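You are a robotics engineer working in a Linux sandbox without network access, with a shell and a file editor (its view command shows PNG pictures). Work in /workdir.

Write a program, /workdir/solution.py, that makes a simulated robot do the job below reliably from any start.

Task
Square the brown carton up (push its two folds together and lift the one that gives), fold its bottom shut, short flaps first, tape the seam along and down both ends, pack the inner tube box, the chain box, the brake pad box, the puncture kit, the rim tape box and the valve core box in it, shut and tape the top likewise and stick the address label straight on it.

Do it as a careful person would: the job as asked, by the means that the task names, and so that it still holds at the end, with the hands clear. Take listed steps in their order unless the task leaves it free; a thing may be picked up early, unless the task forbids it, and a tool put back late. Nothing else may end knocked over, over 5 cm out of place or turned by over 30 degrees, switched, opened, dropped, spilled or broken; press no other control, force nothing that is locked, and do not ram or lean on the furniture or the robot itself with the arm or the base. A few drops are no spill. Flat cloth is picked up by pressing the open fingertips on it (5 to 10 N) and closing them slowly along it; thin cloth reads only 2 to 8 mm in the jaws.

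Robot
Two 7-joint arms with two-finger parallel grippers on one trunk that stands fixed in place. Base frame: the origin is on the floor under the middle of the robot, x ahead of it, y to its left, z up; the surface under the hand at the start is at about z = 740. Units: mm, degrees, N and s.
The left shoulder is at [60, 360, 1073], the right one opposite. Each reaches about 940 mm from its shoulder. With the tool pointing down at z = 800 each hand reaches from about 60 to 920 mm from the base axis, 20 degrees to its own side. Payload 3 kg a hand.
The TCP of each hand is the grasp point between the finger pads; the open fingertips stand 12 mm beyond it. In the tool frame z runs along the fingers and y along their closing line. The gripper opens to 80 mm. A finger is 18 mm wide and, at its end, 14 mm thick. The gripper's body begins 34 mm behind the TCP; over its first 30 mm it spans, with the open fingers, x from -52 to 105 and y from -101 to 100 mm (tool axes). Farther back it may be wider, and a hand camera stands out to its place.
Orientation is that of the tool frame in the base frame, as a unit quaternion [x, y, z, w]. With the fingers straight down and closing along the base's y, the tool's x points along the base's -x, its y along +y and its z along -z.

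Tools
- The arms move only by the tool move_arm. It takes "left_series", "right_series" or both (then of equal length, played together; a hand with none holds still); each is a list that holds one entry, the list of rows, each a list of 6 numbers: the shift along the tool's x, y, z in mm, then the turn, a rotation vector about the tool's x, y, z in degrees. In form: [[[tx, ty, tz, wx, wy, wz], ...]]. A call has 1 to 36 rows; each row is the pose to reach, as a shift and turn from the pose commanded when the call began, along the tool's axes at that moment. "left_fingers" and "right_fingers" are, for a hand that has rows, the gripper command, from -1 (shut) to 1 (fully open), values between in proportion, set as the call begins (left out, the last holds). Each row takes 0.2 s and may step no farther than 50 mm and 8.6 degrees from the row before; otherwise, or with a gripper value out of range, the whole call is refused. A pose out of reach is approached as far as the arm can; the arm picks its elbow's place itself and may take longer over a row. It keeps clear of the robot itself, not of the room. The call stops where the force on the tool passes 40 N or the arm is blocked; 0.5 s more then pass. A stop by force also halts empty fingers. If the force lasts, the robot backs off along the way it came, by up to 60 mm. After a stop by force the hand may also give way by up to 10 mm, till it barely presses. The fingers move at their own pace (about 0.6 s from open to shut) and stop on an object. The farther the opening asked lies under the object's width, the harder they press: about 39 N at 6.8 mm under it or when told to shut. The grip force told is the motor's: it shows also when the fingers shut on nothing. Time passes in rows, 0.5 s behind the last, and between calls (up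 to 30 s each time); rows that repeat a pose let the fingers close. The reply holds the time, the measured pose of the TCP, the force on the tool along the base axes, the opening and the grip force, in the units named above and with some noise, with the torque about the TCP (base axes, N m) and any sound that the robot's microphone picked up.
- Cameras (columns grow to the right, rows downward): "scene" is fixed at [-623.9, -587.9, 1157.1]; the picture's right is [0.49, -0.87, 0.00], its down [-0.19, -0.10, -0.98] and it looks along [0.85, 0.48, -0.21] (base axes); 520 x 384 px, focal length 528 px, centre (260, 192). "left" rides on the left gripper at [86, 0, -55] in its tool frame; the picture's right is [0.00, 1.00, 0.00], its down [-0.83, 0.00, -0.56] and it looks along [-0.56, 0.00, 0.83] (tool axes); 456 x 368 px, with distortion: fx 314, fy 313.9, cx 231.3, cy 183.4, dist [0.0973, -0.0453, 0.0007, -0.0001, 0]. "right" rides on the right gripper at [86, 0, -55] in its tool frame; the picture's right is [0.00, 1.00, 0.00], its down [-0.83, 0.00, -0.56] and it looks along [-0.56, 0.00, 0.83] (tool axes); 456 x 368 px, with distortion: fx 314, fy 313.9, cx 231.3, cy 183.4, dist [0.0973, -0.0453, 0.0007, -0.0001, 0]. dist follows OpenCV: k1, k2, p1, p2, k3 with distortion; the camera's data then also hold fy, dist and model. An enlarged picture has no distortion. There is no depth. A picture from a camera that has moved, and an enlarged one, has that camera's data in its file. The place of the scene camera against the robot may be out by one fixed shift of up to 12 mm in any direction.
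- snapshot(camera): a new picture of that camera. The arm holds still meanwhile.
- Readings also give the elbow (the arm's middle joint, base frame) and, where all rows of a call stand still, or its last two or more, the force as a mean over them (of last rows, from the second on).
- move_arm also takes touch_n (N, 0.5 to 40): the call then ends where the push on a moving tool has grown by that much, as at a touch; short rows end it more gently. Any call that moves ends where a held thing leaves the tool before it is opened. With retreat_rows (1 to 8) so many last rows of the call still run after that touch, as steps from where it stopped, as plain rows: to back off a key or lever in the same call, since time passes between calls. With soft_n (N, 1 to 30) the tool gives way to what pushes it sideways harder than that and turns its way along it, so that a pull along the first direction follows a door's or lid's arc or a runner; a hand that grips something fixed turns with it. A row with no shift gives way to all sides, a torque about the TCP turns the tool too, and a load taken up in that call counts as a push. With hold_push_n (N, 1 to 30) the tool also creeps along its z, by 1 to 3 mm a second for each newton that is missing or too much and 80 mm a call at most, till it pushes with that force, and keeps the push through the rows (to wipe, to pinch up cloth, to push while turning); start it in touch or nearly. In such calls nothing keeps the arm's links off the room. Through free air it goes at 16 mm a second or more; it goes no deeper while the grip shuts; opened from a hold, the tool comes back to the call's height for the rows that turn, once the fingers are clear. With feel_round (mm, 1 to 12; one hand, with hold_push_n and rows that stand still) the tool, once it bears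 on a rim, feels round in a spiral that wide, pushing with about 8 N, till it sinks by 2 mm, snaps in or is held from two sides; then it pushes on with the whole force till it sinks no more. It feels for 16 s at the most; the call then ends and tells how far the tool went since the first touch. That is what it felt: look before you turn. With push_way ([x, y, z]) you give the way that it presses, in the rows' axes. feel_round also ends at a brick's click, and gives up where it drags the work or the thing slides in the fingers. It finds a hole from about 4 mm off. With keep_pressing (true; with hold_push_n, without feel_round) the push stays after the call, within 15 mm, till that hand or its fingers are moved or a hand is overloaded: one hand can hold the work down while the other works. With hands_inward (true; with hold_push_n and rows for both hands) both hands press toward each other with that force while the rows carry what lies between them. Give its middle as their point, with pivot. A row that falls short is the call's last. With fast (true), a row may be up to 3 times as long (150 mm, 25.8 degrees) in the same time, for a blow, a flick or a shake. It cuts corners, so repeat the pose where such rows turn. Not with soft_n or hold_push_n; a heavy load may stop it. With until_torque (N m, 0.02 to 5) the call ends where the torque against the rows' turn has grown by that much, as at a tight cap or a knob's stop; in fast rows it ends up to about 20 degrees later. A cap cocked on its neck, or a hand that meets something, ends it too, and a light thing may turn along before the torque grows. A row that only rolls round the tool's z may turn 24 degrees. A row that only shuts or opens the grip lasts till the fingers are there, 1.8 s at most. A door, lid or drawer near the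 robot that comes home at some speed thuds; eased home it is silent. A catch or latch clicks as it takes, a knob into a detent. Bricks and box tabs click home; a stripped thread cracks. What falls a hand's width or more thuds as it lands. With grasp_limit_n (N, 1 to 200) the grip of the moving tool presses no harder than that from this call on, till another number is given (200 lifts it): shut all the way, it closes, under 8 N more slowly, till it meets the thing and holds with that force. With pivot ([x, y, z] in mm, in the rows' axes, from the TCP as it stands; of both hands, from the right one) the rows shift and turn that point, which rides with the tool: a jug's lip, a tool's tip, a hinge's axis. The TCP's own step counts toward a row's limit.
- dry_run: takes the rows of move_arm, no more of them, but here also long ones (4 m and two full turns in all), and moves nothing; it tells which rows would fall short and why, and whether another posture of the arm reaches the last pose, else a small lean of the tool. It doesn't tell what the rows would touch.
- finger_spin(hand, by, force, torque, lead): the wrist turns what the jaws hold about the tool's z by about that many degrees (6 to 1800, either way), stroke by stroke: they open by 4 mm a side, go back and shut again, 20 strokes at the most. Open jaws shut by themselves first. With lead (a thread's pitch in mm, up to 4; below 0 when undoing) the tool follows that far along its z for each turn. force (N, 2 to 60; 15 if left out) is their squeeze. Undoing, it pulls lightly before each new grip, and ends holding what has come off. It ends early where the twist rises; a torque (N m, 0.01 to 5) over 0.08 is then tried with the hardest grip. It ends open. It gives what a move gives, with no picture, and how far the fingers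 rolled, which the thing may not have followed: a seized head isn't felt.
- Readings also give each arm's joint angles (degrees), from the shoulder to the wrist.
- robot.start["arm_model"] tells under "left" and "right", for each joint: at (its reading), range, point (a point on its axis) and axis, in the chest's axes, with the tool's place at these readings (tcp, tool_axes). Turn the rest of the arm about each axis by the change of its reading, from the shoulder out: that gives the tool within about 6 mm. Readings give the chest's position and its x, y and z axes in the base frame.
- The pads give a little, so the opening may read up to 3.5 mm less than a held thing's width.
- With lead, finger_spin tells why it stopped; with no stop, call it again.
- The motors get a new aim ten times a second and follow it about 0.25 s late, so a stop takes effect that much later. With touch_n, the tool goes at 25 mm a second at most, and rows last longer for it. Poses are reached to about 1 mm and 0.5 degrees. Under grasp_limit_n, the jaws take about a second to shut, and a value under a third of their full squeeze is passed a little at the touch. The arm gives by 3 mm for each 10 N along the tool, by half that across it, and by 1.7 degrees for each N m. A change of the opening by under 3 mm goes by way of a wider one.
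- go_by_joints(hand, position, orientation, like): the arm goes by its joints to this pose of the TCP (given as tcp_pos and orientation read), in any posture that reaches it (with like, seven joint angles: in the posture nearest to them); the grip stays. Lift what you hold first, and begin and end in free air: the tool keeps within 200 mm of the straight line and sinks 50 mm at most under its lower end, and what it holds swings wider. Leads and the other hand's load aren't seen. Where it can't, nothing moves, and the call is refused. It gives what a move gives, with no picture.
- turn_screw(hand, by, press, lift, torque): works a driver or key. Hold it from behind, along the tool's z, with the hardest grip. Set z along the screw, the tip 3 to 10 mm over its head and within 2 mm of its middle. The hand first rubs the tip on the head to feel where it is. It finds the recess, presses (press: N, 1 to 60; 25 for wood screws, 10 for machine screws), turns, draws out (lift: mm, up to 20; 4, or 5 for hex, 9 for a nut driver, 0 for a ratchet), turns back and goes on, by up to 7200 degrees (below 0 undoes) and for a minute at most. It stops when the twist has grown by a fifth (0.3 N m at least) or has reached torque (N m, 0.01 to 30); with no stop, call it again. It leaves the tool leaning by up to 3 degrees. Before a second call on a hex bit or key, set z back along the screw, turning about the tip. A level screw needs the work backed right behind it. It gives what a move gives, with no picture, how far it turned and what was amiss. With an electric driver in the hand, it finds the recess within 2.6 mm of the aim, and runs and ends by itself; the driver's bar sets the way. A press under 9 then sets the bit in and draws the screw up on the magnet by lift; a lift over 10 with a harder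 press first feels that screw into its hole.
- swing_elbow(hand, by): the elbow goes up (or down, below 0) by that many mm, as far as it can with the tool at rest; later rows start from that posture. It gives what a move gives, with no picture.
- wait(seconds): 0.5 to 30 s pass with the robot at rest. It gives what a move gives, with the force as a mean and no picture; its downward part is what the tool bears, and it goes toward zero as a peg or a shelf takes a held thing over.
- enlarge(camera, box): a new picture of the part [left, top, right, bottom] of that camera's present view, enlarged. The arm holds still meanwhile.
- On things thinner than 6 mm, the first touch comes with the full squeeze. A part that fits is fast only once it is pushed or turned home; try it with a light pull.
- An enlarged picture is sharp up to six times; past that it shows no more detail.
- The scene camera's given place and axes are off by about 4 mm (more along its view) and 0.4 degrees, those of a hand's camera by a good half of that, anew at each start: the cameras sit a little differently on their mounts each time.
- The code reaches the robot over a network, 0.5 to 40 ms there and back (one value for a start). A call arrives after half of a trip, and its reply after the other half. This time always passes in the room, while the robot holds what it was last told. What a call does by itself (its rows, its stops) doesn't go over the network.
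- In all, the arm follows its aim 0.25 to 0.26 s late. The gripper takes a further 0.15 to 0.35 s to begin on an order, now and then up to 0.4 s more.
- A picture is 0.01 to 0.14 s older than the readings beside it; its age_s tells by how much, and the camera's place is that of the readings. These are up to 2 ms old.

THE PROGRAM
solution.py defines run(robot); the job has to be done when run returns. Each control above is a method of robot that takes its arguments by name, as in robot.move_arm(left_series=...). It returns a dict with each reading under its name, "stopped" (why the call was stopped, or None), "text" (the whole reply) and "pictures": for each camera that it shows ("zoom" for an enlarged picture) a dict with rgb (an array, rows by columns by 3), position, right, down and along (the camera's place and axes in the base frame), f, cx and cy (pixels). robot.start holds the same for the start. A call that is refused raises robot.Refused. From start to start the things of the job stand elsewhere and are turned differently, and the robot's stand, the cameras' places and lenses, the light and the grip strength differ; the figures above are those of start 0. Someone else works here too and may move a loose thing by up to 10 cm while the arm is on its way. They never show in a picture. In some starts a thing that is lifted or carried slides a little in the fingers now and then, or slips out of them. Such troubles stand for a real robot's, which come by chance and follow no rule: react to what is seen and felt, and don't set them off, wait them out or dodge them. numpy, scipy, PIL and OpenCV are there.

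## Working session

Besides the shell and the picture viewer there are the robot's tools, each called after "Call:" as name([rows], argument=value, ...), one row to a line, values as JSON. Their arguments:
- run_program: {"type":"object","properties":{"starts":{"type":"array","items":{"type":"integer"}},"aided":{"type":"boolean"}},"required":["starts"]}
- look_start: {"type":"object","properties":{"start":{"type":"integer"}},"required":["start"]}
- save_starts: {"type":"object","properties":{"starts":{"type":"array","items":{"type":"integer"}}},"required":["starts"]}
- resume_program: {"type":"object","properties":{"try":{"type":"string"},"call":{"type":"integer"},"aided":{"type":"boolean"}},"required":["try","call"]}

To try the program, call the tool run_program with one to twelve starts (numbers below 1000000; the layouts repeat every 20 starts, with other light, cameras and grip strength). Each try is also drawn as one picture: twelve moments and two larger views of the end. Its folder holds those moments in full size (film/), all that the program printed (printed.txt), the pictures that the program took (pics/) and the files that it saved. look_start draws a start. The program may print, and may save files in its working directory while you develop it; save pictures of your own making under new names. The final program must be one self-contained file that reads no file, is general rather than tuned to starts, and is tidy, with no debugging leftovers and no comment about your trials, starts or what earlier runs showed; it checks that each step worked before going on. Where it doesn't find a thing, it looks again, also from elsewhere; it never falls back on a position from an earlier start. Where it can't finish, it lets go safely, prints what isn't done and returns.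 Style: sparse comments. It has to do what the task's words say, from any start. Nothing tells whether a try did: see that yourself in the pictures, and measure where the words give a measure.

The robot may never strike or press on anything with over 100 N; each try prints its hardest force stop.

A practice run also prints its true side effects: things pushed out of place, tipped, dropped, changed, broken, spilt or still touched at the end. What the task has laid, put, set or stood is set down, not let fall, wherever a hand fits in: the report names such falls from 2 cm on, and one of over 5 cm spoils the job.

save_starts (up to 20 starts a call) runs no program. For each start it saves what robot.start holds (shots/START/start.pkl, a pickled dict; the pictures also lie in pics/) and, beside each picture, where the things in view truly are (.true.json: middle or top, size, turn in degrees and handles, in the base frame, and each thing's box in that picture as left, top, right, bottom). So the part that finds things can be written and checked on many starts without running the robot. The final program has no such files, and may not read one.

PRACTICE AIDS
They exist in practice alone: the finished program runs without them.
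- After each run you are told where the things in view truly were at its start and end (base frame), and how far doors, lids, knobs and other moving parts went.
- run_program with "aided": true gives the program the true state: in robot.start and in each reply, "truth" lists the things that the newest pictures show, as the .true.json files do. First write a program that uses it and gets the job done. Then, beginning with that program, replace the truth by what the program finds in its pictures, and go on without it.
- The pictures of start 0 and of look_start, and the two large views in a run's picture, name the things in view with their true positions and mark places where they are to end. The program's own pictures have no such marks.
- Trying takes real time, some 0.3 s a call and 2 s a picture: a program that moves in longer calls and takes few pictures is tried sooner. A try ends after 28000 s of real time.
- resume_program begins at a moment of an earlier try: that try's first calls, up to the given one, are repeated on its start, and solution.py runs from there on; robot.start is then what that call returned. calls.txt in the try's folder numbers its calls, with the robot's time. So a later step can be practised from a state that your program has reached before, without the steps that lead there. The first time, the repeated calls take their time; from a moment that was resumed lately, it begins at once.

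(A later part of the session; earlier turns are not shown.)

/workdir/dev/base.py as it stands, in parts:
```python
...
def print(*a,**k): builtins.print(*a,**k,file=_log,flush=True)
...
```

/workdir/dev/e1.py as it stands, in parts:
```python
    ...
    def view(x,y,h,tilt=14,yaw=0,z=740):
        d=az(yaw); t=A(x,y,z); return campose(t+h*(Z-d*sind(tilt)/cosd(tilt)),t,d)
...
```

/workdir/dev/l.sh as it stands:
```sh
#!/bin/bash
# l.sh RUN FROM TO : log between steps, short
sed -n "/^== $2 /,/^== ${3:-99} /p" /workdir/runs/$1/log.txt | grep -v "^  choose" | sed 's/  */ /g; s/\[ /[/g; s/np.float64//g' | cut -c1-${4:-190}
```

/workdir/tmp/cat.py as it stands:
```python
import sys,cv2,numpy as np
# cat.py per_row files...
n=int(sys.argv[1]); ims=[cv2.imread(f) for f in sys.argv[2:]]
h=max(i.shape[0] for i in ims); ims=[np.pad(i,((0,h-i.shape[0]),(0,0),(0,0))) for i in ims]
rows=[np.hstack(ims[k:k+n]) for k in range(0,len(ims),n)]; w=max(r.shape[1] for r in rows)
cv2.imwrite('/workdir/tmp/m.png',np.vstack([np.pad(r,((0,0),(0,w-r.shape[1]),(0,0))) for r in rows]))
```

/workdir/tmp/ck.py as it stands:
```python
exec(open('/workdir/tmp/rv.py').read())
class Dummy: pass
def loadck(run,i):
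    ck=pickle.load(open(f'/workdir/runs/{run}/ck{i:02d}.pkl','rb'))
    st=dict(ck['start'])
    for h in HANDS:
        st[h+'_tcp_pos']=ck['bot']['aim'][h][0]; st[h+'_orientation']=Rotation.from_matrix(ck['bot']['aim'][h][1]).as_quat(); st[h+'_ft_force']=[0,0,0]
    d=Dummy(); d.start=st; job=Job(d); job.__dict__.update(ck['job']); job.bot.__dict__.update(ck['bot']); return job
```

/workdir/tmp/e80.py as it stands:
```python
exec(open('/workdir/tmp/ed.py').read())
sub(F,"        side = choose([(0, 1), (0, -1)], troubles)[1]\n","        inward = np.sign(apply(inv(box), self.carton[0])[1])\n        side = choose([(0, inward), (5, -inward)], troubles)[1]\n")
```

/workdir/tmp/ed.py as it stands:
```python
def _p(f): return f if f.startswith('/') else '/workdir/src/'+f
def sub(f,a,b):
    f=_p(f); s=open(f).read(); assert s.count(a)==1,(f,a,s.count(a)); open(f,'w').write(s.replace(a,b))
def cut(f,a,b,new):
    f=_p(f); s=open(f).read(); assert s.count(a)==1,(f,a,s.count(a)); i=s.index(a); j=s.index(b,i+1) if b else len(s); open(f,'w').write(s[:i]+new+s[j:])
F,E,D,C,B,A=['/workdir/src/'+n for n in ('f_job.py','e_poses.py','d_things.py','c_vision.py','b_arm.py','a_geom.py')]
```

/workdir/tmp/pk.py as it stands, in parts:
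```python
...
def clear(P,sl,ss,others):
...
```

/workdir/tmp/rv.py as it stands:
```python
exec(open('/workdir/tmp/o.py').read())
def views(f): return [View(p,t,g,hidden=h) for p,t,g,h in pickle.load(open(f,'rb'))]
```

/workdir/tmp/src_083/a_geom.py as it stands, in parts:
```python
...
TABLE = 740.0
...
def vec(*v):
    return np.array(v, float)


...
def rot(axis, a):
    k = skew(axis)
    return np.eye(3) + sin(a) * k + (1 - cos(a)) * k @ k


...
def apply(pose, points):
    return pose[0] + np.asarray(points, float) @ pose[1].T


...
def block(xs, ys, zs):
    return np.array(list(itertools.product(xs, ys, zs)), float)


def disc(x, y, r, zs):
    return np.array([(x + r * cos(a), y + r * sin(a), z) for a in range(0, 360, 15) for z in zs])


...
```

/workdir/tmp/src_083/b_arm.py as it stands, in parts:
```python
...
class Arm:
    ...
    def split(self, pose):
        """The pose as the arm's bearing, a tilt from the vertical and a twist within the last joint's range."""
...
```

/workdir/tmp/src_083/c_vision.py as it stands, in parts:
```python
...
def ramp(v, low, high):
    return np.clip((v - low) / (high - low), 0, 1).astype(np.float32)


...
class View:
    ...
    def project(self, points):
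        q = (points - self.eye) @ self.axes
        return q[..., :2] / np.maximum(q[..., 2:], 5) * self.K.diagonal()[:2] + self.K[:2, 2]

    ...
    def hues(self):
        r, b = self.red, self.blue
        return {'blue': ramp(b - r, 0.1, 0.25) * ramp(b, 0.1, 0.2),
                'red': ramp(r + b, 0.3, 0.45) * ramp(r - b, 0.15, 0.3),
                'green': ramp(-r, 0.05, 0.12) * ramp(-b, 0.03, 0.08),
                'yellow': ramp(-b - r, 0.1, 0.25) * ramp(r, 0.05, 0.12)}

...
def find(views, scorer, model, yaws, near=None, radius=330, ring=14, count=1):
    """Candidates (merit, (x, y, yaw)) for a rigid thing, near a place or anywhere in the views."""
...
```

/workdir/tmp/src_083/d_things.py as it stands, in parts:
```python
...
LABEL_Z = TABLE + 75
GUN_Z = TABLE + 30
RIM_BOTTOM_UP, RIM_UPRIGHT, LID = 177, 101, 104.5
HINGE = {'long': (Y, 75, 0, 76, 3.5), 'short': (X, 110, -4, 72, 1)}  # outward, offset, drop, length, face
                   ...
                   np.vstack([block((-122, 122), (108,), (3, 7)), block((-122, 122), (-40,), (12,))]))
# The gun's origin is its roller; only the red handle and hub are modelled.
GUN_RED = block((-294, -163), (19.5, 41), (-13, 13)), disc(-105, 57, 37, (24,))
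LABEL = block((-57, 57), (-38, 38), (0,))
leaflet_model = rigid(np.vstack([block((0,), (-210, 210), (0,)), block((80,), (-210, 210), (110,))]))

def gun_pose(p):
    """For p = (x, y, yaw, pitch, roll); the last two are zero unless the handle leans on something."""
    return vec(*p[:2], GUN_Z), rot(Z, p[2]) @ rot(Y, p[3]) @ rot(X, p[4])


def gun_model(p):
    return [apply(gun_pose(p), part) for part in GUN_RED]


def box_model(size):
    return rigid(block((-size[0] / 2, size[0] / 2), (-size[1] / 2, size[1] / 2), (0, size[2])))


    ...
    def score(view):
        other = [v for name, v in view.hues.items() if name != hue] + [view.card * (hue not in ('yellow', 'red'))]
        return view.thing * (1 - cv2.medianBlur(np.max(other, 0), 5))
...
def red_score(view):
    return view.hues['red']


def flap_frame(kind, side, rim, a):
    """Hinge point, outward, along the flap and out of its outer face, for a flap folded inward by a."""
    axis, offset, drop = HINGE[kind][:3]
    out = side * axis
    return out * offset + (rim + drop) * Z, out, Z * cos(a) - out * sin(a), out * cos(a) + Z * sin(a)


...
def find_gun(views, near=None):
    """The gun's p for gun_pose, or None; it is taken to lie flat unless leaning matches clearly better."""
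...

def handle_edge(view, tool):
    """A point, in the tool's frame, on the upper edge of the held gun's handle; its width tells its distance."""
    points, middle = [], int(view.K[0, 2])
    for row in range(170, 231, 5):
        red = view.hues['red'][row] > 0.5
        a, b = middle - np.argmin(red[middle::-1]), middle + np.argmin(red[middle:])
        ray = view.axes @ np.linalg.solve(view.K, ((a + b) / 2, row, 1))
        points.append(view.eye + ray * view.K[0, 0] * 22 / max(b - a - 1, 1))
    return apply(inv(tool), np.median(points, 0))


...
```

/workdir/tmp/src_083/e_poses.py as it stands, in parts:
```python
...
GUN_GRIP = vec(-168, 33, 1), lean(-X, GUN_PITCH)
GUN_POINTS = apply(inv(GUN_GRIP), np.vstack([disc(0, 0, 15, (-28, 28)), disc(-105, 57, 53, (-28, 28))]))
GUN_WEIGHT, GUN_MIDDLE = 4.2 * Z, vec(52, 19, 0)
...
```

View /workdir/tmp/m.png

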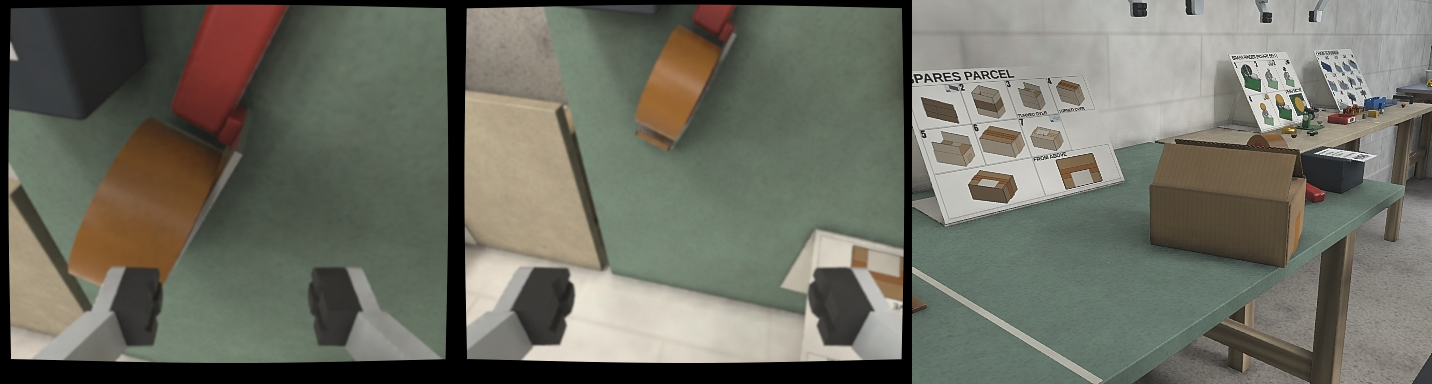

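```bash
cd /workdir; dev/l.sh 083_start102 13 14 110 | sed -n 31,36p; dev/l.sh 083_start102 9 13 100 | grep -B1 -A2 "stopped\|\] r \[" | grep -v "^--" | tail -16 | cut -c1-60; dev/l.sh 083_start113 11 12 130 | sed -n 9,60p | grep -v "g80"; ls runs/083_start113/*box.png | sed -n 7,12p; python3 tmp/cat.py 3 runs/083_start102/v281_carton.png $(ls runs/083_start113/*box.png | sed -n '8p;10p;12p')
```

```text
 290 move 520s l [428 414 780] F[0.4 0.9 -0.4] g51 
 291 move 524s l [386 4 959] F[0. -0.1 -2.6] g51 [27, 1, 19, 134, 6, 51, 36] 
 292 move 525s l [385 5 837] F[-0.3 -0.1 -1.7] g51 
 293 move 527s l [386 6 811] F[-0.1 0.8 -1. ] g51 [31, 20, 14, 136, 1, 30, 39] r [431 -400 1080] F[-0.5 0.3 -0
 294 move 529s l [386 6 811] F[0.5 -0.3 -0.5] g58 
 295 move 530s l [386 5 921] F[0.6 1. -0.1] g58 
 218 move 392s l [394 -46 835] F[-0.7 0.1 -0.6] g40 
 219 move 396s l [393 -46 789] F[-0.2 2.2 0.5] g40 [33, 27, 
 220 move 398s l [393 -46 789] F[0. -1.1 1.1] g48 
 221 move 399s l [394 -47 900] F[0.6 -0.4 -0.5] g48 
 231 move 416s l [361 -49 830] F[-0.3 0.4 0.7] g48 
 232 move 419s l [362 -49 789] F[0.8 -0.4 1.5] g48 [34, 27, 
 233 move 421s l [362 -49 789] F[-0.8 -0.6 1.2] g59 
 234 move 422s l [360 -49 899] F[0.4 -0.6 0.4] g59 
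 244 move 441s l [366 50 827] F[-0.4 0. 0.7] g33 
 245 move 444s l [366 48 788] F[1.7 0.4 1.1] g33 [32, 26, 14
 246 move 446s l [366 49 787] F[0.3 -0.9 2.7] g42 
 247 move 447s l [364 50 898] F[-0.2 -1.2 -0.3] g42 
 257 move 467s l [398 45 840] F[0.1 0.1 0.1] g35 
 258 move 470s l [398 47 801] F[-1.1 -0.8 0.3] g35 [32, 23, 
 259 move 471s l [398 47 801] F[0.1 -0.8 -0.3] g44 
 260 move 472s l [398 46 910] F[-0.7 -0.2 -0.8] g44 
 233 move 403s l [579 478 764] F[-0.3 -0.6 0.8] g32 
PRINT pack the valve core box: stopped in row 7 (left hand): the held thing left the tool; the commanded pose is now the measured 
 236 move 406s l [578 470 984] F[0.5 0.1 0.7] g0 
 239 find_carton [466.4 23.7 90.7 -0.1 -70. -67.6 -60.1 -56.2] err [1.4 -0.1] 0.7 | C[543.0, 26.0, 792.0] y-90.0 t90 btf=-60.7 ftf
 241 move 418s l [562 452 965] F[0.2 0.3 -0.8] g50 [13, -1, -21, 140, -31, 34, -122] 
 242 move 419s l [563 453 912] F[0.2 0.2 -0.9] g50 
 243 find_box valve core box [569.6 481.6 123. 34. 24. 50. ] err [-2.4 0.6] 70.0 0.2s
 244 move 423s l [574 474 962] F[-0.3 -0.7 0.2] g50 [12, 9, -21, 124, -16, 56, -56] 
 245 move 424s l [575 474 941] F[-0.8 0. 0.6] g50 
 246 find_box valve core box [570. 479.3 122.4 34. 24. 50. ] err [-2. -1.7] 69.4 0.2s
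 247 move 425s l [574 471 834] F[-0.1 -0.2 -0.1] g41 
 248 move 428s l [575 472 789] F[-0.6 -0.2 -0.7] g41 
 249 move 431s l [619 500 798] F[-0.4 -0.5 -1.1] g41 [8, 35, -19, 115, -9, 40, -58] 
 250 move 432s l [618 500 857] F[-0.7 0.1 -0.2] g41 
 251 move 433s l [577 471 960] F[-0.3 0.6 -0.1] g39 
 252 move 434s l [577 471 940] F[-0.1 0.6 -0.3] g39 
 253 find_box valve core box [609. 494.7 34. 50. 34. 24. ] err [-1. -2.3] 1.0 0.2s
 254 move 438s l [622 507 975] F[-0.2 0.1 0.2] g39 [-1, 33, -26, 88, 30, 96, -4] 
 255 move 439s l [622 508 915] F[-0.8 0.3 0.4] g39 
 256 find_box valve core box [612.1 495.7 33.7 50. 34. 24. ] err [2.1 -1.3] 0.7 0.2s
 257 move 440s l [628 508 804] F[1.3 -0.2 -1. ] g52 
PRINT pack the valve core box: the fingers do not get round the valve core box
 260 move 446s l [633 516 985] F[0.2 0. -0.7] g52 [-4, 35, -24, 84, 29, 99, -3] 
 263 find_carton [466.3 23.8 90.7 -0.1 -70.7 -68. -60.6 -57. ] err [1.2 -0.1] 0.7 | C[543.0, 26.0, 792.0] y-90.0 t90 btf=-60.7 ftf
 265 move 458s l [624 508 974] F[0.3 -0.6 1.6] g49 [-1, 34, -26, 87, 30, 97, -4] 
 266 move 459s l [623 507 912] F[0.1 -0.4 -0.5] g49 
 267 find_box valve core box [612.6 495.3 32.9 50. 34. 24. ] err [2.6 -1.7] -0.1 0.2s
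 268 move 460s l [627 508 912] F[0. -0.7 0.7] g49 
 269 find_box valve core box [612. 495.1 32.5 50. 34. 24. ] err [2. -1.9] -0.5 0.2s
 270 move 463s l [618 501 799] F[-0.3 0.5 0.2] g7 
 272 move 465s l [617 501 788] F[-1. 0.9 6.9] g7 
 273 move 468s l [575 482 786] F[0.3 -0.3 -1. ] g7 [1, 42, -23, 104, 35, 74, -14] 
 274 move 470s l [574 482 818] F[-0.5 0. -0.5] g7 
 275 move 472s l [584 487 967] F[0.2 -0.5 0.3] g50 
 276 move 473s l [584 488 914] F[0.5 -0.6 1.1] g50 
 277 find_box valve core box [610.7 495. 32.2 50. 34. 24. ] err [1.7 -2. ] 0.2 0.2s
 278 move 475s l [624 507 971] F[0.4 0.3 -0.7] g50 
 279 move 476s l [625 505 911] F[0.7 1. 0.5] g50 
 280 find_box valve core box [609.9 494.8 31.5 50. 34. 24. ] err [0.9 -2.2] -0.5 0.2s
 281 move 482s l [596 491 971] F[0.9 -0.2 0.5] g52 [-3, 2, -9, 141, 20, 13, -161] 
 282 move 482s l [594 490 972] F[-1. 0.1 0.5] g52 
 283 move 484s l [595 490 810] F[-0.2 0.5 -0.2] g52 
runs/083_start113/v243_box.png
runs/083_start113/v246_box.png
runs/083_start113/v253_box.png
runs/083_start113/v256_box.png
runs/083_start113/v267_box.png
runs/083_start113/v269_box.png
```

View /workdir/tmp/m.png

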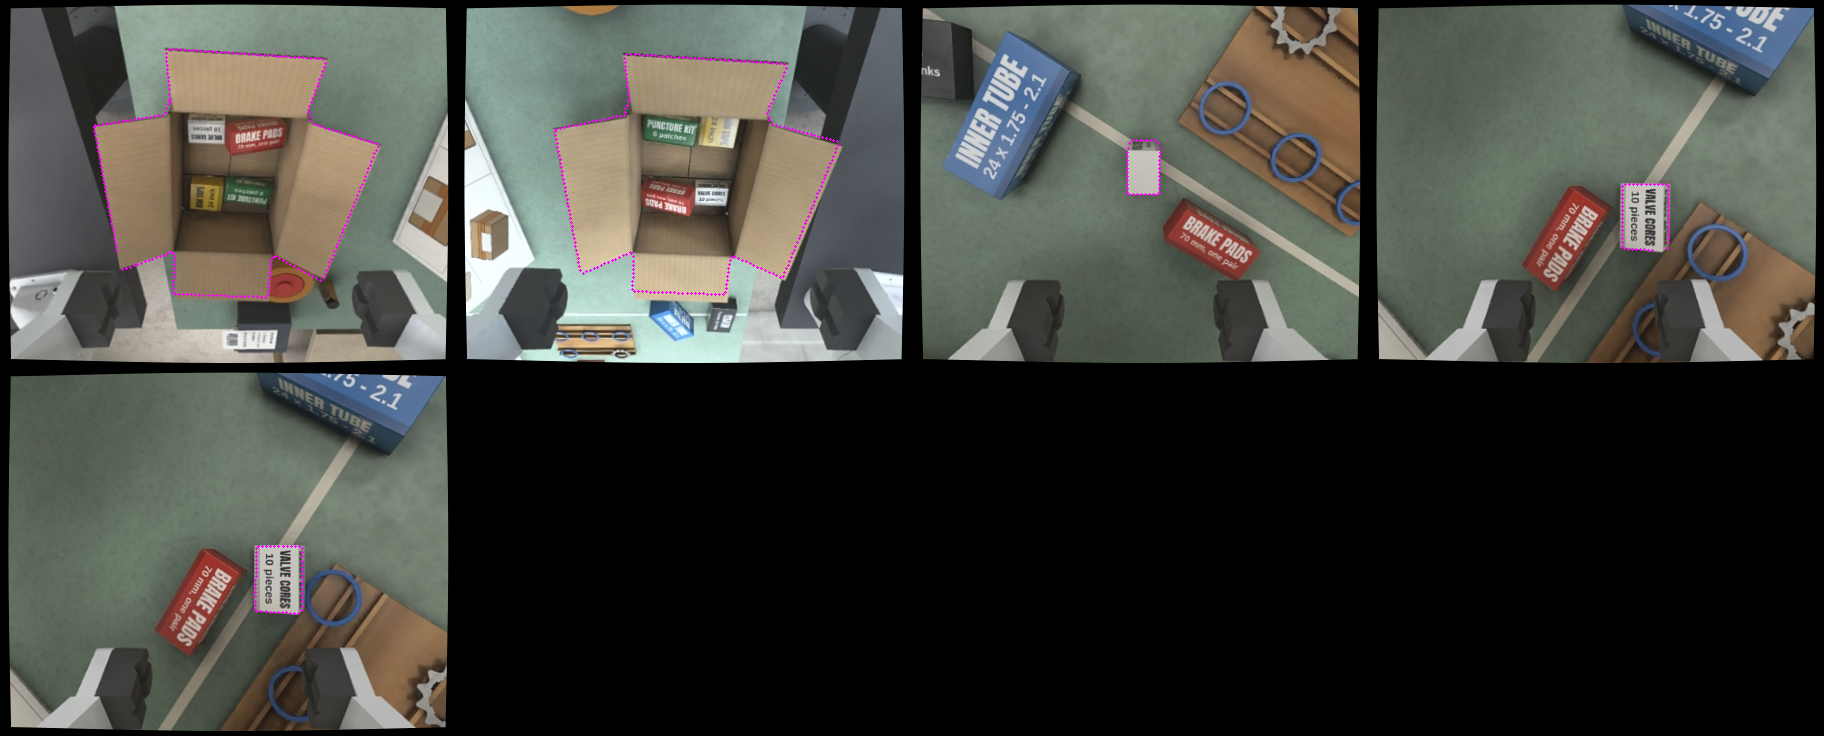

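```bash
cd /workdir; cat src/c_vision.py
```

```text
# ---------------------------------------------------------------- vision

CAMERA_AT = vec(86, 0, -55)
CAMERA_ALONG = unit(vec(-0.5614, 0, 0.8275))
MAT_TINT = vec(-0.12, -0.11)
CARD_TINT = vec(0.31, -0.18)


def camera_pose(target, side, tilt, distance):
    """The hand pose that looks at `target` from the direction `side`, `tilt` off the vertical."""
    along = -Z * cos(tilt) - side * sin(tilt)
    down = Z * -sin(tilt) + side * cos(tilt)
    world = np.column_stack([np.cross(-down, along), -down, along])
    R = world @ np.column_stack([Y, np.cross(CAMERA_ALONG, Y), CAMERA_ALONG]).T
    return target - along * distance - R @ CAMERA_AT, R


def ramp(v, low, high):
    return np.clip((v - low) / (high - low), 0, 1).astype(np.float32)


def fill(shape, outlines):
    mask = np.zeros(shape, np.uint8)
    for points in outlines:
        points = np.round(np.clip(points, -2e4, 2e4) * 16).astype(np.int32)
        cv2.fillConvexPoly(mask, cv2.convexHull(points), 1, shift=4)
    return mask


def sample(image, uv, border=0.0):
    uv = np.clip(uv, -9999, 9999).astype(np.float32)
    return cv2.remap(image, uv[..., 0], uv[..., 1], cv2.INTER_LINEAR,
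                     borderMode=cv2.BORDER_CONSTANT, borderValue=border)


class View:
    """A picture without distortion, with its colours taken relative to the bench mat."""

    def __init__(self, picture, tool, gap, hidden=()):
        self.K = np.array([[picture['f'], 0, picture['cx']],
                           [0, picture.get('fy', picture['f']), picture['cy']], [0, 0, 1]])
        self.eye = vec(*picture['position'])
        self.axes = np.column_stack([picture['right'], picture['down'], picture['along']])
        dist = vec(*picture.get('dist', [0] * 5))
        self.rgb = cv2.undistort(np.ascontiguousarray(picture['rgb']), self.K, dist)
        self.shape = self.rgb.shape[:2]
        fingers = [apply(tool, block((-14, 13), (s * (gap / 2 - 2), s * (gap / 2 + 24)), (-34, 14)))
                   for s in (1, -1)]
        inside = cv2.undistort(np.full(self.shape, 255, np.uint8), self.K, dist) > 250
        self.valid = (inside & (self.mask(fingers + list(hidden)) == 0)).astype(np.float32)

        log = np.log(cv2.GaussianBlur(self.rgb.astype(np.float32), (0, 0), 0.7) + 6)
        tint = log[..., [0, 2]] - log[..., 1:2]
        light = log.mean(2)
        grey = self.mask([apply(tool, block((-4, 8), (s * (gap / 2 + 4), s * (gap / 2 + 12)), (-25, 6)))
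                          for s in (1, -1)])
        mat = np.median(tint[grey > 0], 0) + MAT_TINT
        for radius in (0.09, 0.07, 0.05, 0.05):
            is_mat = (np.linalg.norm(tint - mat, axis=2) < radius) & (self.valid > 0)
            if is_mat.sum() > 2000:
                mat = np.median(tint[is_mat], 0)
        tint[np.median(self.rgb, 2) > 247] = mat - MAT_TINT
        self.red, self.blue = np.moveaxis((tint - mat).astype(np.float32), 2, 0)
        light -= np.median(light[is_mat] if is_mat.any() else light)
        weight = is_mat.astype(np.float32)
        self.light = light - cv2.blur(light * weight, (91, 91)) / (cv2.blur(weight, (91, 91)) + 0.02)

    def project(self, points):
        q = (points - self.eye) @ self.axes
        return q[..., :2] / np.maximum(q[..., 2:], 5) * self.K.diagonal()[:2] + self.K[:2, 2]

    def mask(self, parts):
        return fill(self.shape, [self.project(p) for p in parts
                                 if ((p - self.eye) @ self.axes[:, 2]).min() > 5])

    def onto(self, points, z):
        """Where the rays through these points meet the level z."""
        d = points - self.eye
        return self.eye + d * (z - self.eye[2]) / np.minimum(d[..., 2:], -1)

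    def values(self, image, points):
        """The image's values at those of the points that are in sight."""
        uv = self.project(np.asarray(points, float))[None]
        return sample(image, uv)[sample(self.valid, uv) > 0.99]

    def hues(self):
        r, b = self.red, self.blue
        return {'blue': ramp(b - r, 0.1, 0.25) * ramp(b, 0.1, 0.2),
                'red': ramp(r + b, 0.3, 0.45) * ramp(r - b, 0.15, 0.3),
                'green': ramp(-r, 0.05, 0.12) * ramp(-b, 0.03, 0.08),
                'yellow': ramp(-b - r, 0.1, 0.25) * ramp(r, 0.05, 0.12)}

    def card(self):
        along = (self.red * CARD_TINT[0] + self.blue * CARD_TINT[1]) / (CARD_TINT @ CARD_TINT)
        across = np.abs(self.red * CARD_TINT[1] - self.blue * CARD_TINT[0]) / np.linalg.norm(CARD_TINT)
        return ramp(along, 0.25, 0.8) * ramp(across / np.maximum(along, 1), 0.22, 0.14)

    def thing(self):
        return np.maximum(ramp(np.hypot(self.red, self.blue), 0.05, 0.13), ramp(self.light, 0.25, 0.4))

    def grey(self):
        return ramp(np.hypot(self.red + MAT_TINT[0], self.blue + MAT_TINT[1]), 0.13, 0.07)

    def white(self):
        return self.grey * ramp(self.light, 0.15, 0.4)


def search(view, score, model, guess, yaws, radius, ring=14, count=1):
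    """The best places (contrast, x, y, yaw) for the outline of model((x, y, yaw)) near a guess."""
    parts = model((*guess, yaws[0]))
    z = np.mean([p[:, 2].mean() for p in parts])
    extent = min(np.linalg.norm(view.onto(np.vstack(parts), z)[:, :2] - guess, axis=1).max(), 500)
    step = np.clip(extent / 25, 3.5, 8)
    half = int((extent + 2 * ring) / step)
    n = half + int(radius / step)
    a, b = np.meshgrid(*[np.arange(-n, n + 1) * step] * 2)
    uv = view.project(np.dstack([a + guess[0], b + guess[1], np.full_like(a, z)]))
    plan = sample((score - 0.5) * view.valid, uv)
    kernel = cv2.getStructuringElement(cv2.MORPH_ELLIPSE, (2 * round(ring / step) + 1,) * 2)
    maps = []
    for yaw in yaws:
        outlines = [(view.onto(p, z)[:, :2] - guess) / step + half for p in model((*guess, yaw))]
        inner = fill((2 * half + 1,) * 2, outlines).astype(np.float32)
        outer = cv2.dilate(inner, kernel) - inner
        maps.append(cv2.matchTemplate(plan, inner / inner.sum() - outer / outer.sum(), cv2.TM_CCORR))
    best, which = np.max(maps, 0), np.argmax(maps, 0)
    found = []
    for _ in range(count):
        i, j = np.unravel_index(best.argmax(), best.shape)
        found.append((best[i, j], guess[0] + (j - n + half) * step, guess[1] + (i - n + half) * step,
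                      yaws[which[i, j]]))
        best[max(i - 11, 0):i + 12, max(j - 11, 0):j + 12] = -1
    return found


def outline_points(view, parts):
    """Points on the outline of convex parts, as (corner, next corner, share, pixel, outward normal)."""
    uv = view.project(np.vstack(parts))
    first, second, share, start = [], [], [], 0
    for part in parts:
        hull = start + cv2.convexHull(uv[start:start + len(part)].astype(np.float32), returnPoints=False).ravel()
        for a, b in zip(hull, np.roll(hull, -1)):
            n = int(min(np.linalg.norm(uv[b] - uv[a]) / 4 + 0.3, 150))
            first += [a] * n
            second += [b] * n
            share += [(k + 0.5) / n for k in range(n)]
        start += len(part)
    first, second, share = np.array(first, int), np.array(second, int), np.array(share)[:, None]
    edge = uv[second] - uv[first]
    normal = edge[:, ::-1] * (1, -1) / np.linalg.norm(edge, axis=1, keepdims=True)
    pixel = uv[first] + share * edge
    covered = view.mask(parts).astype(np.float32)
    keep = np.ones(len(pixel), bool)
    for d in (-3, 2, 5) if len(pixel) else ():
        probe = (pixel + d * normal)[None]
        keep &= (sample(view.valid, probe)[0] > 0.99) & ((d < 0) | (sample(covered, probe)[0] < 0.5))
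    return first[keep], second[keep], share[keep], pixel[keep], normal[keep]


def fit(sights, guess, spread, reaches=(14, 10, 7, 5, 4, 3, 3)):
    """Moves the outline of model(p) onto the score's edges, for each (view, score, model) in sights.

    Returns p and the share of the visible outline that lies on an edge.
    The outline may swell evenly, by blur and, from close by, by an error in the camera's place."""
    p, swell = np.array(guess, float), 0
    distance = min(np.linalg.norm(view.eye - model(p)[0].mean(0)) for view, _, model in sights)
    prior = 1 / np.square([*spread, max(0.7, (300 / distance) ** 2 / 2)])
    nudges = np.diag(np.minimum(spread, 5) / 5)
    for reach in reaches:
        offsets = np.arange(-reach - 2.75, reach + 3, 0.5)
        where = offsets[6:-5] - 0.25
        shapes, J, gaps, strength = {}, [], [], []
        for view, score, model in sights:
            if model not in shapes:
                shapes[model] = model(p), np.array([np.vstack(model(p + e)) for e in nudges])
            parts, nudged = shapes[model]
            first, second, share, pixel, normal = outline_points(view, parts)
            if not len(pixel):
                continue
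            line = pixel[:, None] + (offsets[:, None] + swell) * normal[:, None]
            total = np.pad(np.cumsum(sample(score, line), 1), ((0, 0), (1, 0)))
            drop = (2 * total[:, 6:-6] - total[:, :-12] - total[:, 12:]) / 6
            drop *= sample(view.valid, line)[:, 11:] > 0.99
            k = np.argmax(drop * (1 - 0.35 * (where / reach) ** 2), 1)
            gaps.append(where[k])
            strength.append(drop[np.arange(len(k)), k])
            moved = (view.project(nudged) - view.project(np.vstack(parts))) / nudges.diagonal()[:, None, None]
            J.append(((moved[:, first] * (1 - share) + moved[:, second] * share) * normal).sum(2).T)
        if not J:
            return p, 0.0
        gaps, strength = np.concatenate(gaps), np.concatenate(strength)
        J = np.column_stack([np.vstack(J), np.ones(len(gaps))])
        move, pull = np.zeros(len(prior)), prior * np.append(guess - p, 0.7 - swell)
        for scale in (reach, reach / 2, reach / 3):
            w = 0.2 * ramp(strength, 0.2, 0.5) / (1 + ((gaps - J @ move) / scale) ** 2) ** 2
            move = np.linalg.solve(J.T @ (J * w[:, None]) + np.diag(prior), J.T @ (w * gaps) + pull)
        p, swell = p + move[:-1], swell + move[-1]
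    return p, np.sum((np.abs(gaps - J @ move) < 2.5) & (strength > 0.3)) / max(len(gaps), 25)


def find(views, scorer, model, yaws, near=None, radius=330, ring=14, count=1):
    """Candidates (merit, (x, y, yaw)) for a rigid thing, near a place or anywhere in the views."""
    sights = [(view, scorer(view), model) for view in views]
    rough = []
    for view, score, _ in sights:
        guess = view.onto(view.eye + view.axes[:, 2], TABLE)[:2] if near is None else vec(*near[:2])
        rough += [(*hit, view, score) for hit in search(view, score, model, guess, yaws, radius, ring, count)]
    found = []
    for _, x, y, _, view, score in sorted(rough, key=lambda hit: -hit[0])[:2 * count + 1]:
        contrast, *p = search(view, score, model, vec(x, y), yaws, 30, ring)[0]
        p, share = fit(sights, p, (15, 15, 10), (8, 6, 4, 3, 3))
        found.append((share * min(1, contrast / 0.55), p))
    return sorted(found, key=lambda hit: -hit[0])
```

```bash
cd /workdir; python3 - <<'EOF'
exec(open('/workdir/tmp/ed.py').read())
sub(D,"GUN_Z = TABLE + 30\n","")
sub(D,'''# The gun's origin is its roller; only the red handle and hub are modelled.
GUN_RED = block((-294, -163), (19.5, 41), (-13, 13)), disc(-105, 57, 37, (24,))
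''','''# The gun's origin is its roller; x runs from the handle toward it, and z from the side plate to the hub.
GUN_HANDLE, GUN_HUB = block((-294, -163), (19.5, 41), (-13, 13)), disc(-105, 57, 37, (24,))
GUN_ROLL = disc(-105, 57, 52.5, (-26, 24))
GUN_HEAD = np.vstack([disc(0, 0, 14, (-30, 28)), GUN_ROLL])
GUN_RESTS = (0, 0), (-6, 90), (-22, -90), (0, 180)  # pitch and roll: on its plate, belly, back and hub
''')
cut(D,"def gun_pose(p):","def box_model(size):",'''def gun_pose(p):
    """For p = (x, y, yaw, pitch, roll), with the head on the bench."""
    R = rot(Z, p[2]) @ rot(Y, p[3]) @ rot(X, p[4])
    return vec(*p[:2], TABLE - (GUN_HEAD @ R[2]).min()), R


def gun_model(p, parts=(GUN_HANDLE, GUN_HUB)):
    return [apply(gun_pose(p), part) for part in parts]


''')
sub(D,'''def flap_frame(''','''def gun_score(view):
    return np.maximum(view.hues['red'], ramp(view.red - view.blue, 0.6, 0.8))


def flap_frame(''')
sub(E,"np.vstack([disc(0, 0, 15, (-28, 28)), disc(-105, 57, 53, (-28, 28))]))","GUN_HEAD)")
EOF
cat > tmp/g1.py <<'EOF'
exec(open('/workdir/tmp/ck.py').read())
import glob,time
fs=['083_start118/v194','083_start118/v196','083_start118/v206']+[f[14:-8] for r in ('075_start65','076_start67','083_start101','083_start116','083_start105') for f in sorted(glob.glob('/workdir/runs/%s/*gun.pkl'%r))[-1:]]
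fs=[f+'_gun' for f in fs]+[f[14:-4] for f in sorted(glob.glob('/workdir/runs/080_start76/*carton.pkl'))[4:7]]
ims=[]
for f in fs:
    vs=views('/workdir/runs/%s.pkl'%f); j=loadck(f.split('/')[0],6); near=j.gun
    t0=time.time(); r=[find(vs,gun_score,lambda q:gun_model((*q,*rest),(GUN_HANDLE,GUN_ROLL)),np.arange(-180,180,6.),near,260)[0] for rest in GUN_RESTS]
    print(f,len(vs),[round(x[0],2) for x in r],max(r,key=lambda x:x[0])[1],'%.1fs'%(time.time()-t0),find_gun(vs,near))
    v=vs[min(len(vs)-1,1)]; ims.append(np.hstack([v.rgb,np.dstack([gun_score(v)*255]*3).astype(np.uint8)])[::2,::2])
while len(ims)%3: ims.append(ims[0]*0)
cv2.imwrite('/workdir/tmp/m.png',np.vstack([np.hstack(ims[i:i+3]) for i in range(0,len(ims),3)])[:,:,::-1])
EOF
python3 tmp/g1.py
```

```text
083_start118/v194_gun 1 [np.float64(0.21), np.float64(0.57), np.float64(0.73), np.float64(0.2)] [ 598.2 -199.8  157.2] 0.8s None
083_start118/v196_gun 1 [np.float64(0.08), np.float64(0.14), np.float64(0.14), np.float64(0.16)] [ 787.1 -206.5  -14.9] 0.6s None
083_start118/v206_gun 6 [np.float64(0.42), np.float64(0.72), np.float64(0.62), np.float64(0.41)] [ 762.  -263.4  -22.1] 3.4s NoneTraceback (most recent call last):
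  File "/workdir/tmp/g1.py", line 7, in <module>
    vs=views('/workdir/runs/%s.pkl'%f); j=loadck(f.split('/')[0],6); near=j.gun
                                          ~~~~~~^^^^^^^^^^^^^^^^^^^
  File "<string>", line 4, in loadck
FileNotFoundError: [Errno 2] No such file or directory: '/workdir/runs/075_start65/ck06.pkl'
```

View /workdir/tmp/m.png

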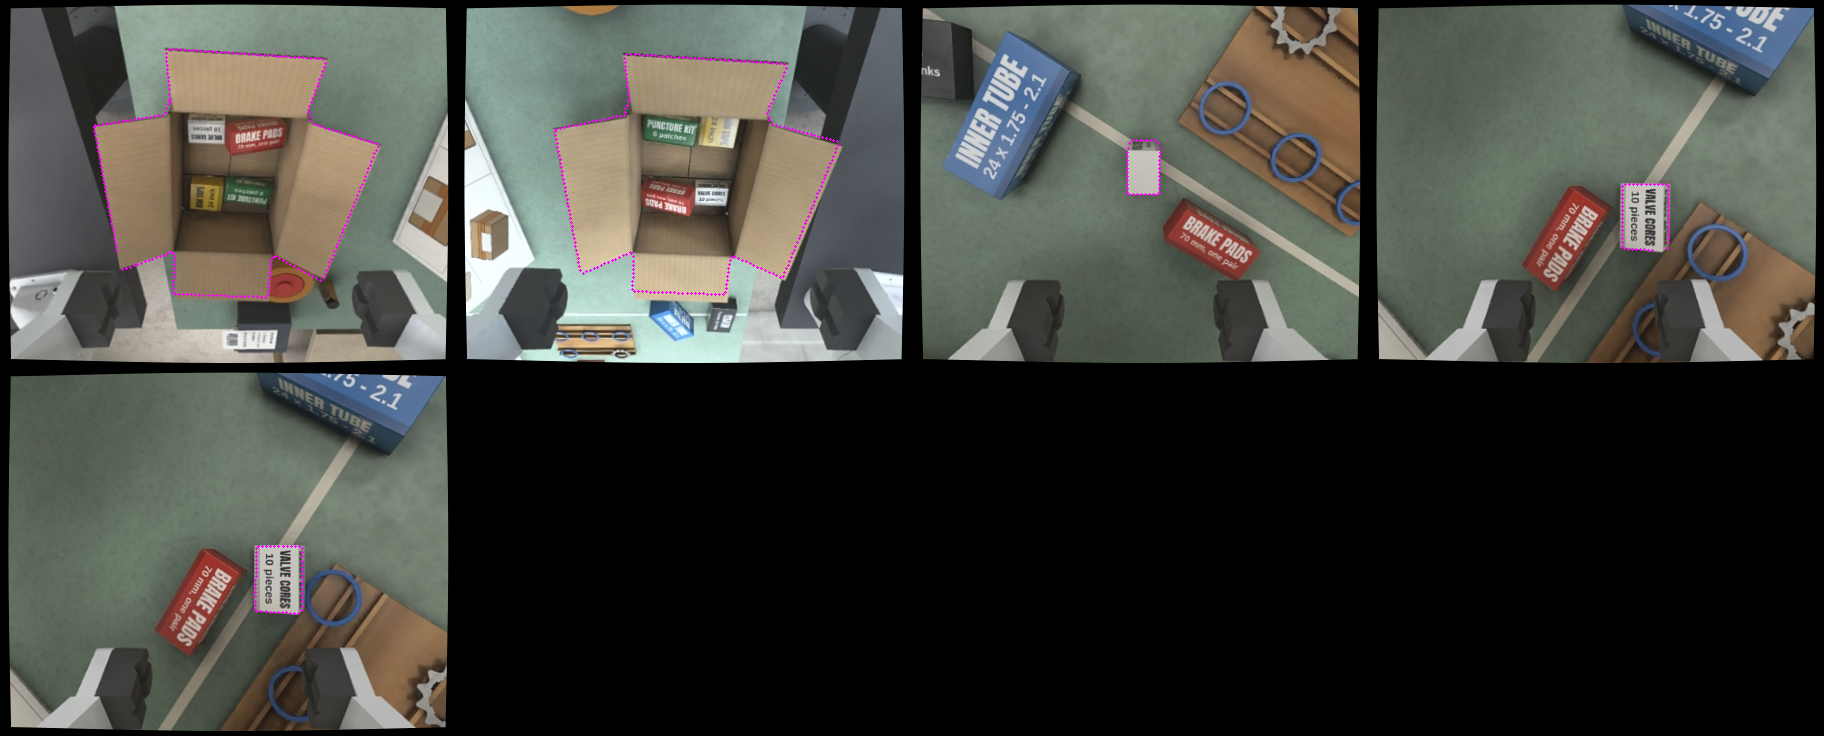

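```bash
cd /workdir; python3 - <<'EOF'
exec(open('/workdir/tmp/ed.py').read())
cut(D,"def gun_score(view):","def flap_frame(",'''def tape_score(view):
    return ramp(view.red - view.blue, 0.6, 0.8) * (1 - view.hues['red'])


''')
sub(D,'''def handle_edge(''','''def find_dropped_gun(views, near):
    """The gun's p for gun_pose in whichever way it has come to rest, or None."""
    def handle(p):
        return gun_model((*p, *rest), [GUN_HANDLE])

    def roll(p):
        return gun_model((*p, *rest), [GUN_ROLL])
    sights = [(v, score(v), model) for v in views for score, model in ((red_score, handle), (tape_score, roll))]
    best = 0.4, None
    for rest in GUN_RESTS:
        for _, p in find(views, lambda v: red_score(v) + tape_score(v), lambda p: handle(p) + roll(p), np.arange(-180, 180, 6.), near, 300):
            p, share = fit(sights, p, (15, 15, 10))
            if share > best[0]:
                best = share, vec(*p, *rest)
    return best[1]


def handle_edge(''')
EOF
cat > tmp/g1.py <<'EOF'
exec(open('/workdir/tmp/ck.py').read())
import glob,time
fs=['083_start118/v194','083_start118/v196','083_start118/v206']+[f[14:-8] for r in ('076_start67','083_start101','083_start116','083_start105') for f in sorted(glob.glob('/workdir/runs/%s/*gun.pkl'%r))[-1:]]
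fs=[f+'_gun' for f in fs]+[f[14:-4] for f in sorted(glob.glob('/workdir/runs/080_start76/*carton.pkl'))[3:6]]+['083_start%d/v010_flat'%k for k in (101,112,116,117,119)]
ims=[]; f0=fit; S=[]
def fit(s,*a):
    r=f0(s,*a)
    if len(a)==2: S.append(r[1])
    return r
for f in fs:
    vs=views('/workdir/runs/%s.pkl'%f); j=loadck(f.split('/')[0],6); near=j.gun; S.clear()
    t0=time.time(); r=find_dropped_gun(vs,near)
    print(f,len(vs),np.round(100*np.reshape(S,(4,-1)).max(1)),r,'%.1fs'%(time.time()-t0),find_gun(vs,near))
    v=vs[min(len(vs)-1,1)]; ims.append(np.hstack([v.rgb,(np.dstack([red_score(v),tape_score(v),v.card])*255).astype(np.uint8)])[::2,::2])
while len(ims)%3: ims.append(ims[0]*0)
cv2.imwrite('/workdir/tmp/m.png',np.vstack([np.hstack(ims[i:i+3]) for i in range(0,len(ims),3)])[:,:,::-1])
EOF
python3 tmp/g1.py
```

```text
083_start118/v194_gun 1 [22. 52. 73. 22.] [ 598.1 -199.7  157.1  -22.   -90. ] 1.0s None
083_start118/v196_gun 1 [21. 53. 59. 33.] [ 590.4 -194.4  156.5  -22.   -90. ] 0.8s None
083_start118/v206_gun 6 [37. 71. 62. 43.] [ 761.4 -265.5  -22.6   -6.    90. ] 3.1s None
076_start67/v431_gun 1 [77. 24. 16. 38.] [ 679.5 -349.4   13.6    0.     0. ] 0.6s [ 679.6 -348.8   13.7    0.     0. ]
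083_start101/v465_gun 1 [71. 17. 21. 40.] [ 686.5 -373.     1.5    0.     0. ] 0.6s [ 684.4 -374.8    1.1    0.     0. ]
083_start116/v326_gun 1 [76. 15. 23. 42.] [ 796.8 -365.9   -4.9    0.     0. ] 0.6s [ 794.4 -366.3   -5.1    0.     0. ]
083_start105/v349_gun 1 [72. 15. 23. 35.] [ 632.7 -297.7    2.     0.     0. ] 0.6s [ 630.  -297.9    2.     0.     0. ]
080_start76/v082_carton 2 [86. 65. 69. 70.] [ 795.5 -355.3   -5.     0.     0. ] 0.9s [ 796.  -353.4   -4.6    0.     0. ]
080_start76/v101_carton 2 [21. 23. 24. 23.] None 0.9s None
080_start76/v114_carton 2 [20. 25. 26. 23.] None 0.9s None
083_start101/v010_flat 6 [88. 33. 61. 53.] [ 688.2 -371.7    1.7    0.     0. ] 2.5s [ 686.  -370.6    2.     0.     0. ]
083_start112/v010_flat 6 [81. 52. 45. 47.] [ 575.5 -339.5   -0.7    0.     0. ] 3.6s [ 575.2 -340.6   -0.9    0.     0. ]
083_start116/v010_flat 6 [85. 64. 63. 59.] [ 802.2 -361.2   -4.6    0.     0. ] 4.5s [ 800.  -361.5   -4.7    0.     0. ]
083_start117/v010_flat 6 [81. 46. 48. 50.] [ 685.6 -257.     7.     0.     0. ] 4.4s [ 680.8 -259.2    6.6    0.     0. ]
083_start119/v010_flat 6 [83. 46. 47. 44.] [ 626.2 -398.8   -8.7    0.     0. ] 4.2s [ 625.5 -398.8   -8.7    0.     0. ]
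```

View /workdir/tmp/m.png

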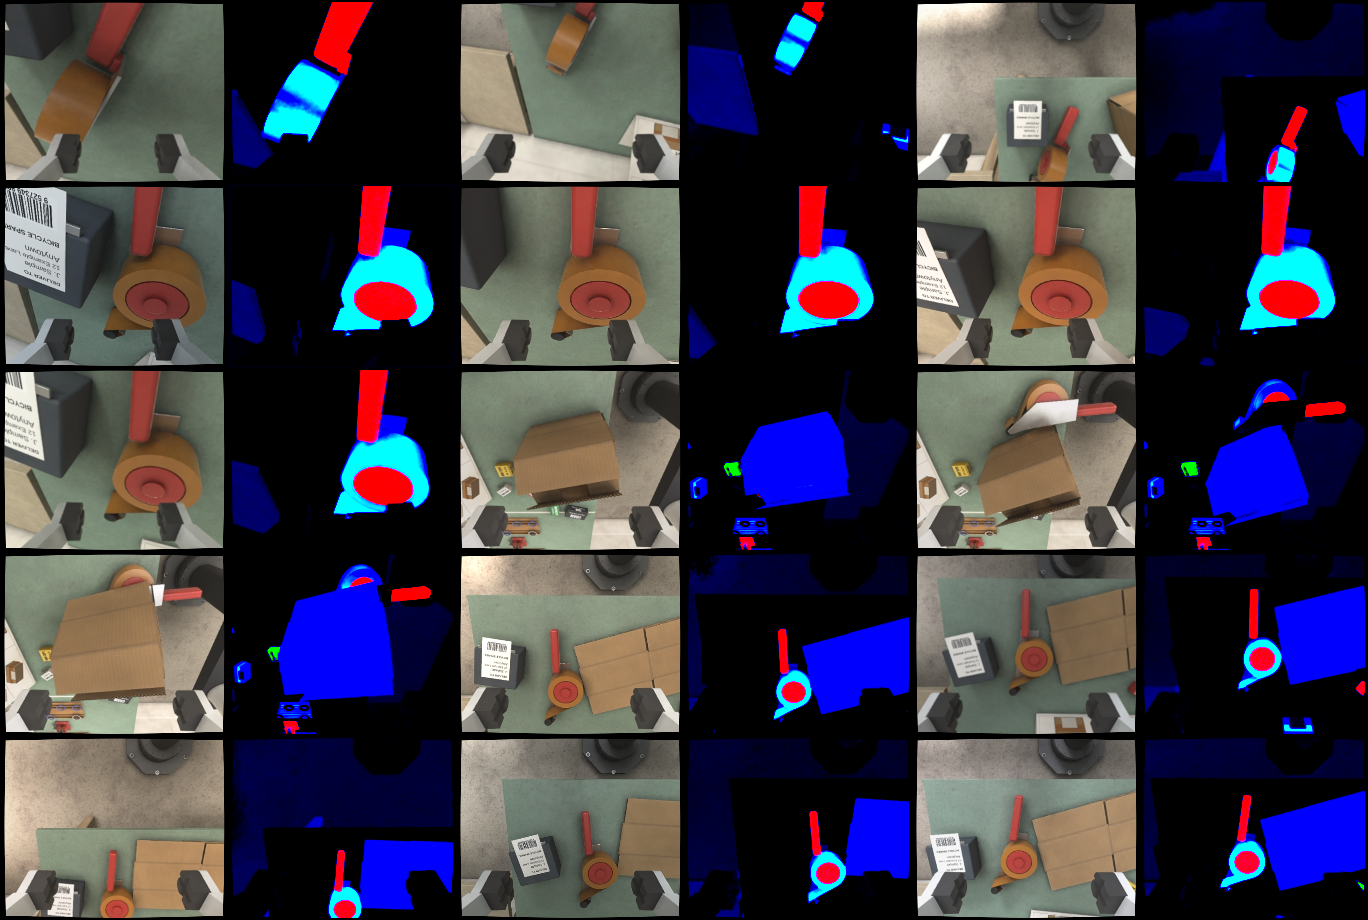

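```bash
cd /workdir; python3 - <<'EOF'
exec(open('/workdir/tmp/ed.py').read())
cut(D,"def tape_score(view):","def flap_frame(",'')
cut(D,"def find_dropped_gun(","def handle_edge(",'''def find_dropped_gun(views, near):
    """The gun's p for gun_pose in whichever way it has come to rest, or None."""
    def handle(p):
        return gun_model((*p, *rest), [GUN_HANDLE])

    def whole(p):
        return gun_model((*p, *rest), [GUN_HANDLE, GUN_ROLL, GUN_ROLLER, GUN_PLATE])
    sights = [sight for v in views for sight in ((v, red_score(v), handle), (v, v.thing, whole))]
    best = 0.35, None
    for rest, yaws in itertools.product(GUN_RESTS, np.arange(-180, 180, 6.).reshape(3, -1)):
        merit, p = find(views, red_score, handle, yaws, near, 450)[0]
        if merit > 0.4:
            p, share = fit(sights, p, (15, 15, 10))
            if share > best[0]:
                best = share, vec(*p, *rest)
    return best[1]


''')
cut(D,"GUN_ROLL = ","LABEL = ",'''GUN_ROLL, GUN_ROLLER = disc(-105, 57, 52.5, (-26, 24)), disc(0, 0, 13, (-30, 28))
GUN_PLATE = np.array([(x, y, -28) for x, y in ((-190, 15), (-190, 70), (-95, 60), (0, 10), (0, -10))], float)
GUN_HEAD = np.vstack([GUN_ROLL, GUN_ROLLER])
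GUN_RESTS = (0, 0), (-6, 90), (0, 180)  # pitch and roll: on its plate, on its belly and on its hub
''')
EOF
cat > tmp/g1.py <<'EOF'
exec(open('/workdir/tmp/ck.py').read())
import glob,time
fs=['083_start118/v194','083_start118/v206','083_start118/v227']+[f[14:-8] for r in ('076_start67',) for f in sorted(glob.glob('/workdir/runs/%s/*gun.pkl'%r))[-1:]]
fs=[f+'_gun' for f in fs]+[f[14:-4] for f in sorted(glob.glob('/workdir/runs/080_start76/*carton.pkl'))[4:6]]+['083_start%d/v010_flat'%k for k in (101,112,116)]
ims=[]; f0=fit; S=[]
def fit(s,*a):
    r=f0(s,*a)
    if len(a)==2: S.append('%d:%d/%d'%(sys._getframe(1).f_locals['rest'][1],r[0][2],100*r[1]))
    return r
import sys
for f in fs:
    vs=views('/workdir/runs/%s.pkl'%f); j=loadck(f.split('/')[0],6); near=j.gun; S.clear()
    t0=time.time(); r=find_dropped_gun(vs,near)
    print(f,len(vs),*S,r,'%.1fs'%(time.time()-t0))
    v=vs[min(len(vs)-1,1)]; im=v.rgb.copy()
    if r is not None:
        for part in gun_model(r,[GUN_HANDLE, GUN_ROLL, GUN_ROLLER, GUN_PLATE]): cv2.polylines(im,[cv2.convexHull(np.round(v.project(part)).astype(np.int32))],True,(0,255,255))
    ims.append(im)
ims=[ims[k] for k in (0,1,3,4)]
cv2.imwrite('/workdir/tmp/m.png',np.hstack(ims)[:,:,::-1])
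EOF
python3 tmp/g1.py
```

```text
083_start118/v194_gun 1 0:-26/41 90:-25/52 [ 755.2 -271.7  -25.9   -6.    90. ] 0.3s
083_start118/v206_gun 6 0:-200/38 0:-19/43 0:159/40 90:-199/43 90:-22/80 90:160/43 180:-200/38 180:-20/47 180:159/39 [ 761.2 -267.5  -23.    -6.    90. ] 2.1s
083_start118/v227_gun 6 0:-200/39 0:-19/43 0:159/39 90:-199/43 90:-22/80 90:159/43 180:-200/39 180:-20/47 180:159/40 [ 760.8 -267.7  -22.9   -6.    90. ] 1.8s
076_start67/v431_gun 1 None 0.2s
080_start76/v101_carton 2 90:3/13 180:4/26 None 0.5s
080_start76/v114_carton 2 90:3/12 180:4/18 None 0.6s
083_start101/v010_flat 6 0:-177/58 0:2/76 0:182/57 90:-178/56 90:4/52 90:180/56 180:-178/53 180:2/47 180:181/53 [ 687.7 -369.8    2.1    0.     0. ] 1.6s
083_start112/v010_flat 6 0:-180/44 0:0/58 0:179/42 90:-181/60 90:0/42 90:178/60 180:-181/42 180:-1/31 180:178/42 [ 115.2 -300.1  178.5   -6.    90. ] 1.6s
083_start116/v010_flat 6 0:-184/46 0:-4/78 0:175/46 90:-184/43 90:-4/57 90:175/43 180:-184/42 180:-4/52 180:175/42 [ 802.3 -360.3   -4.4    0.     0. ] 1.6s
```

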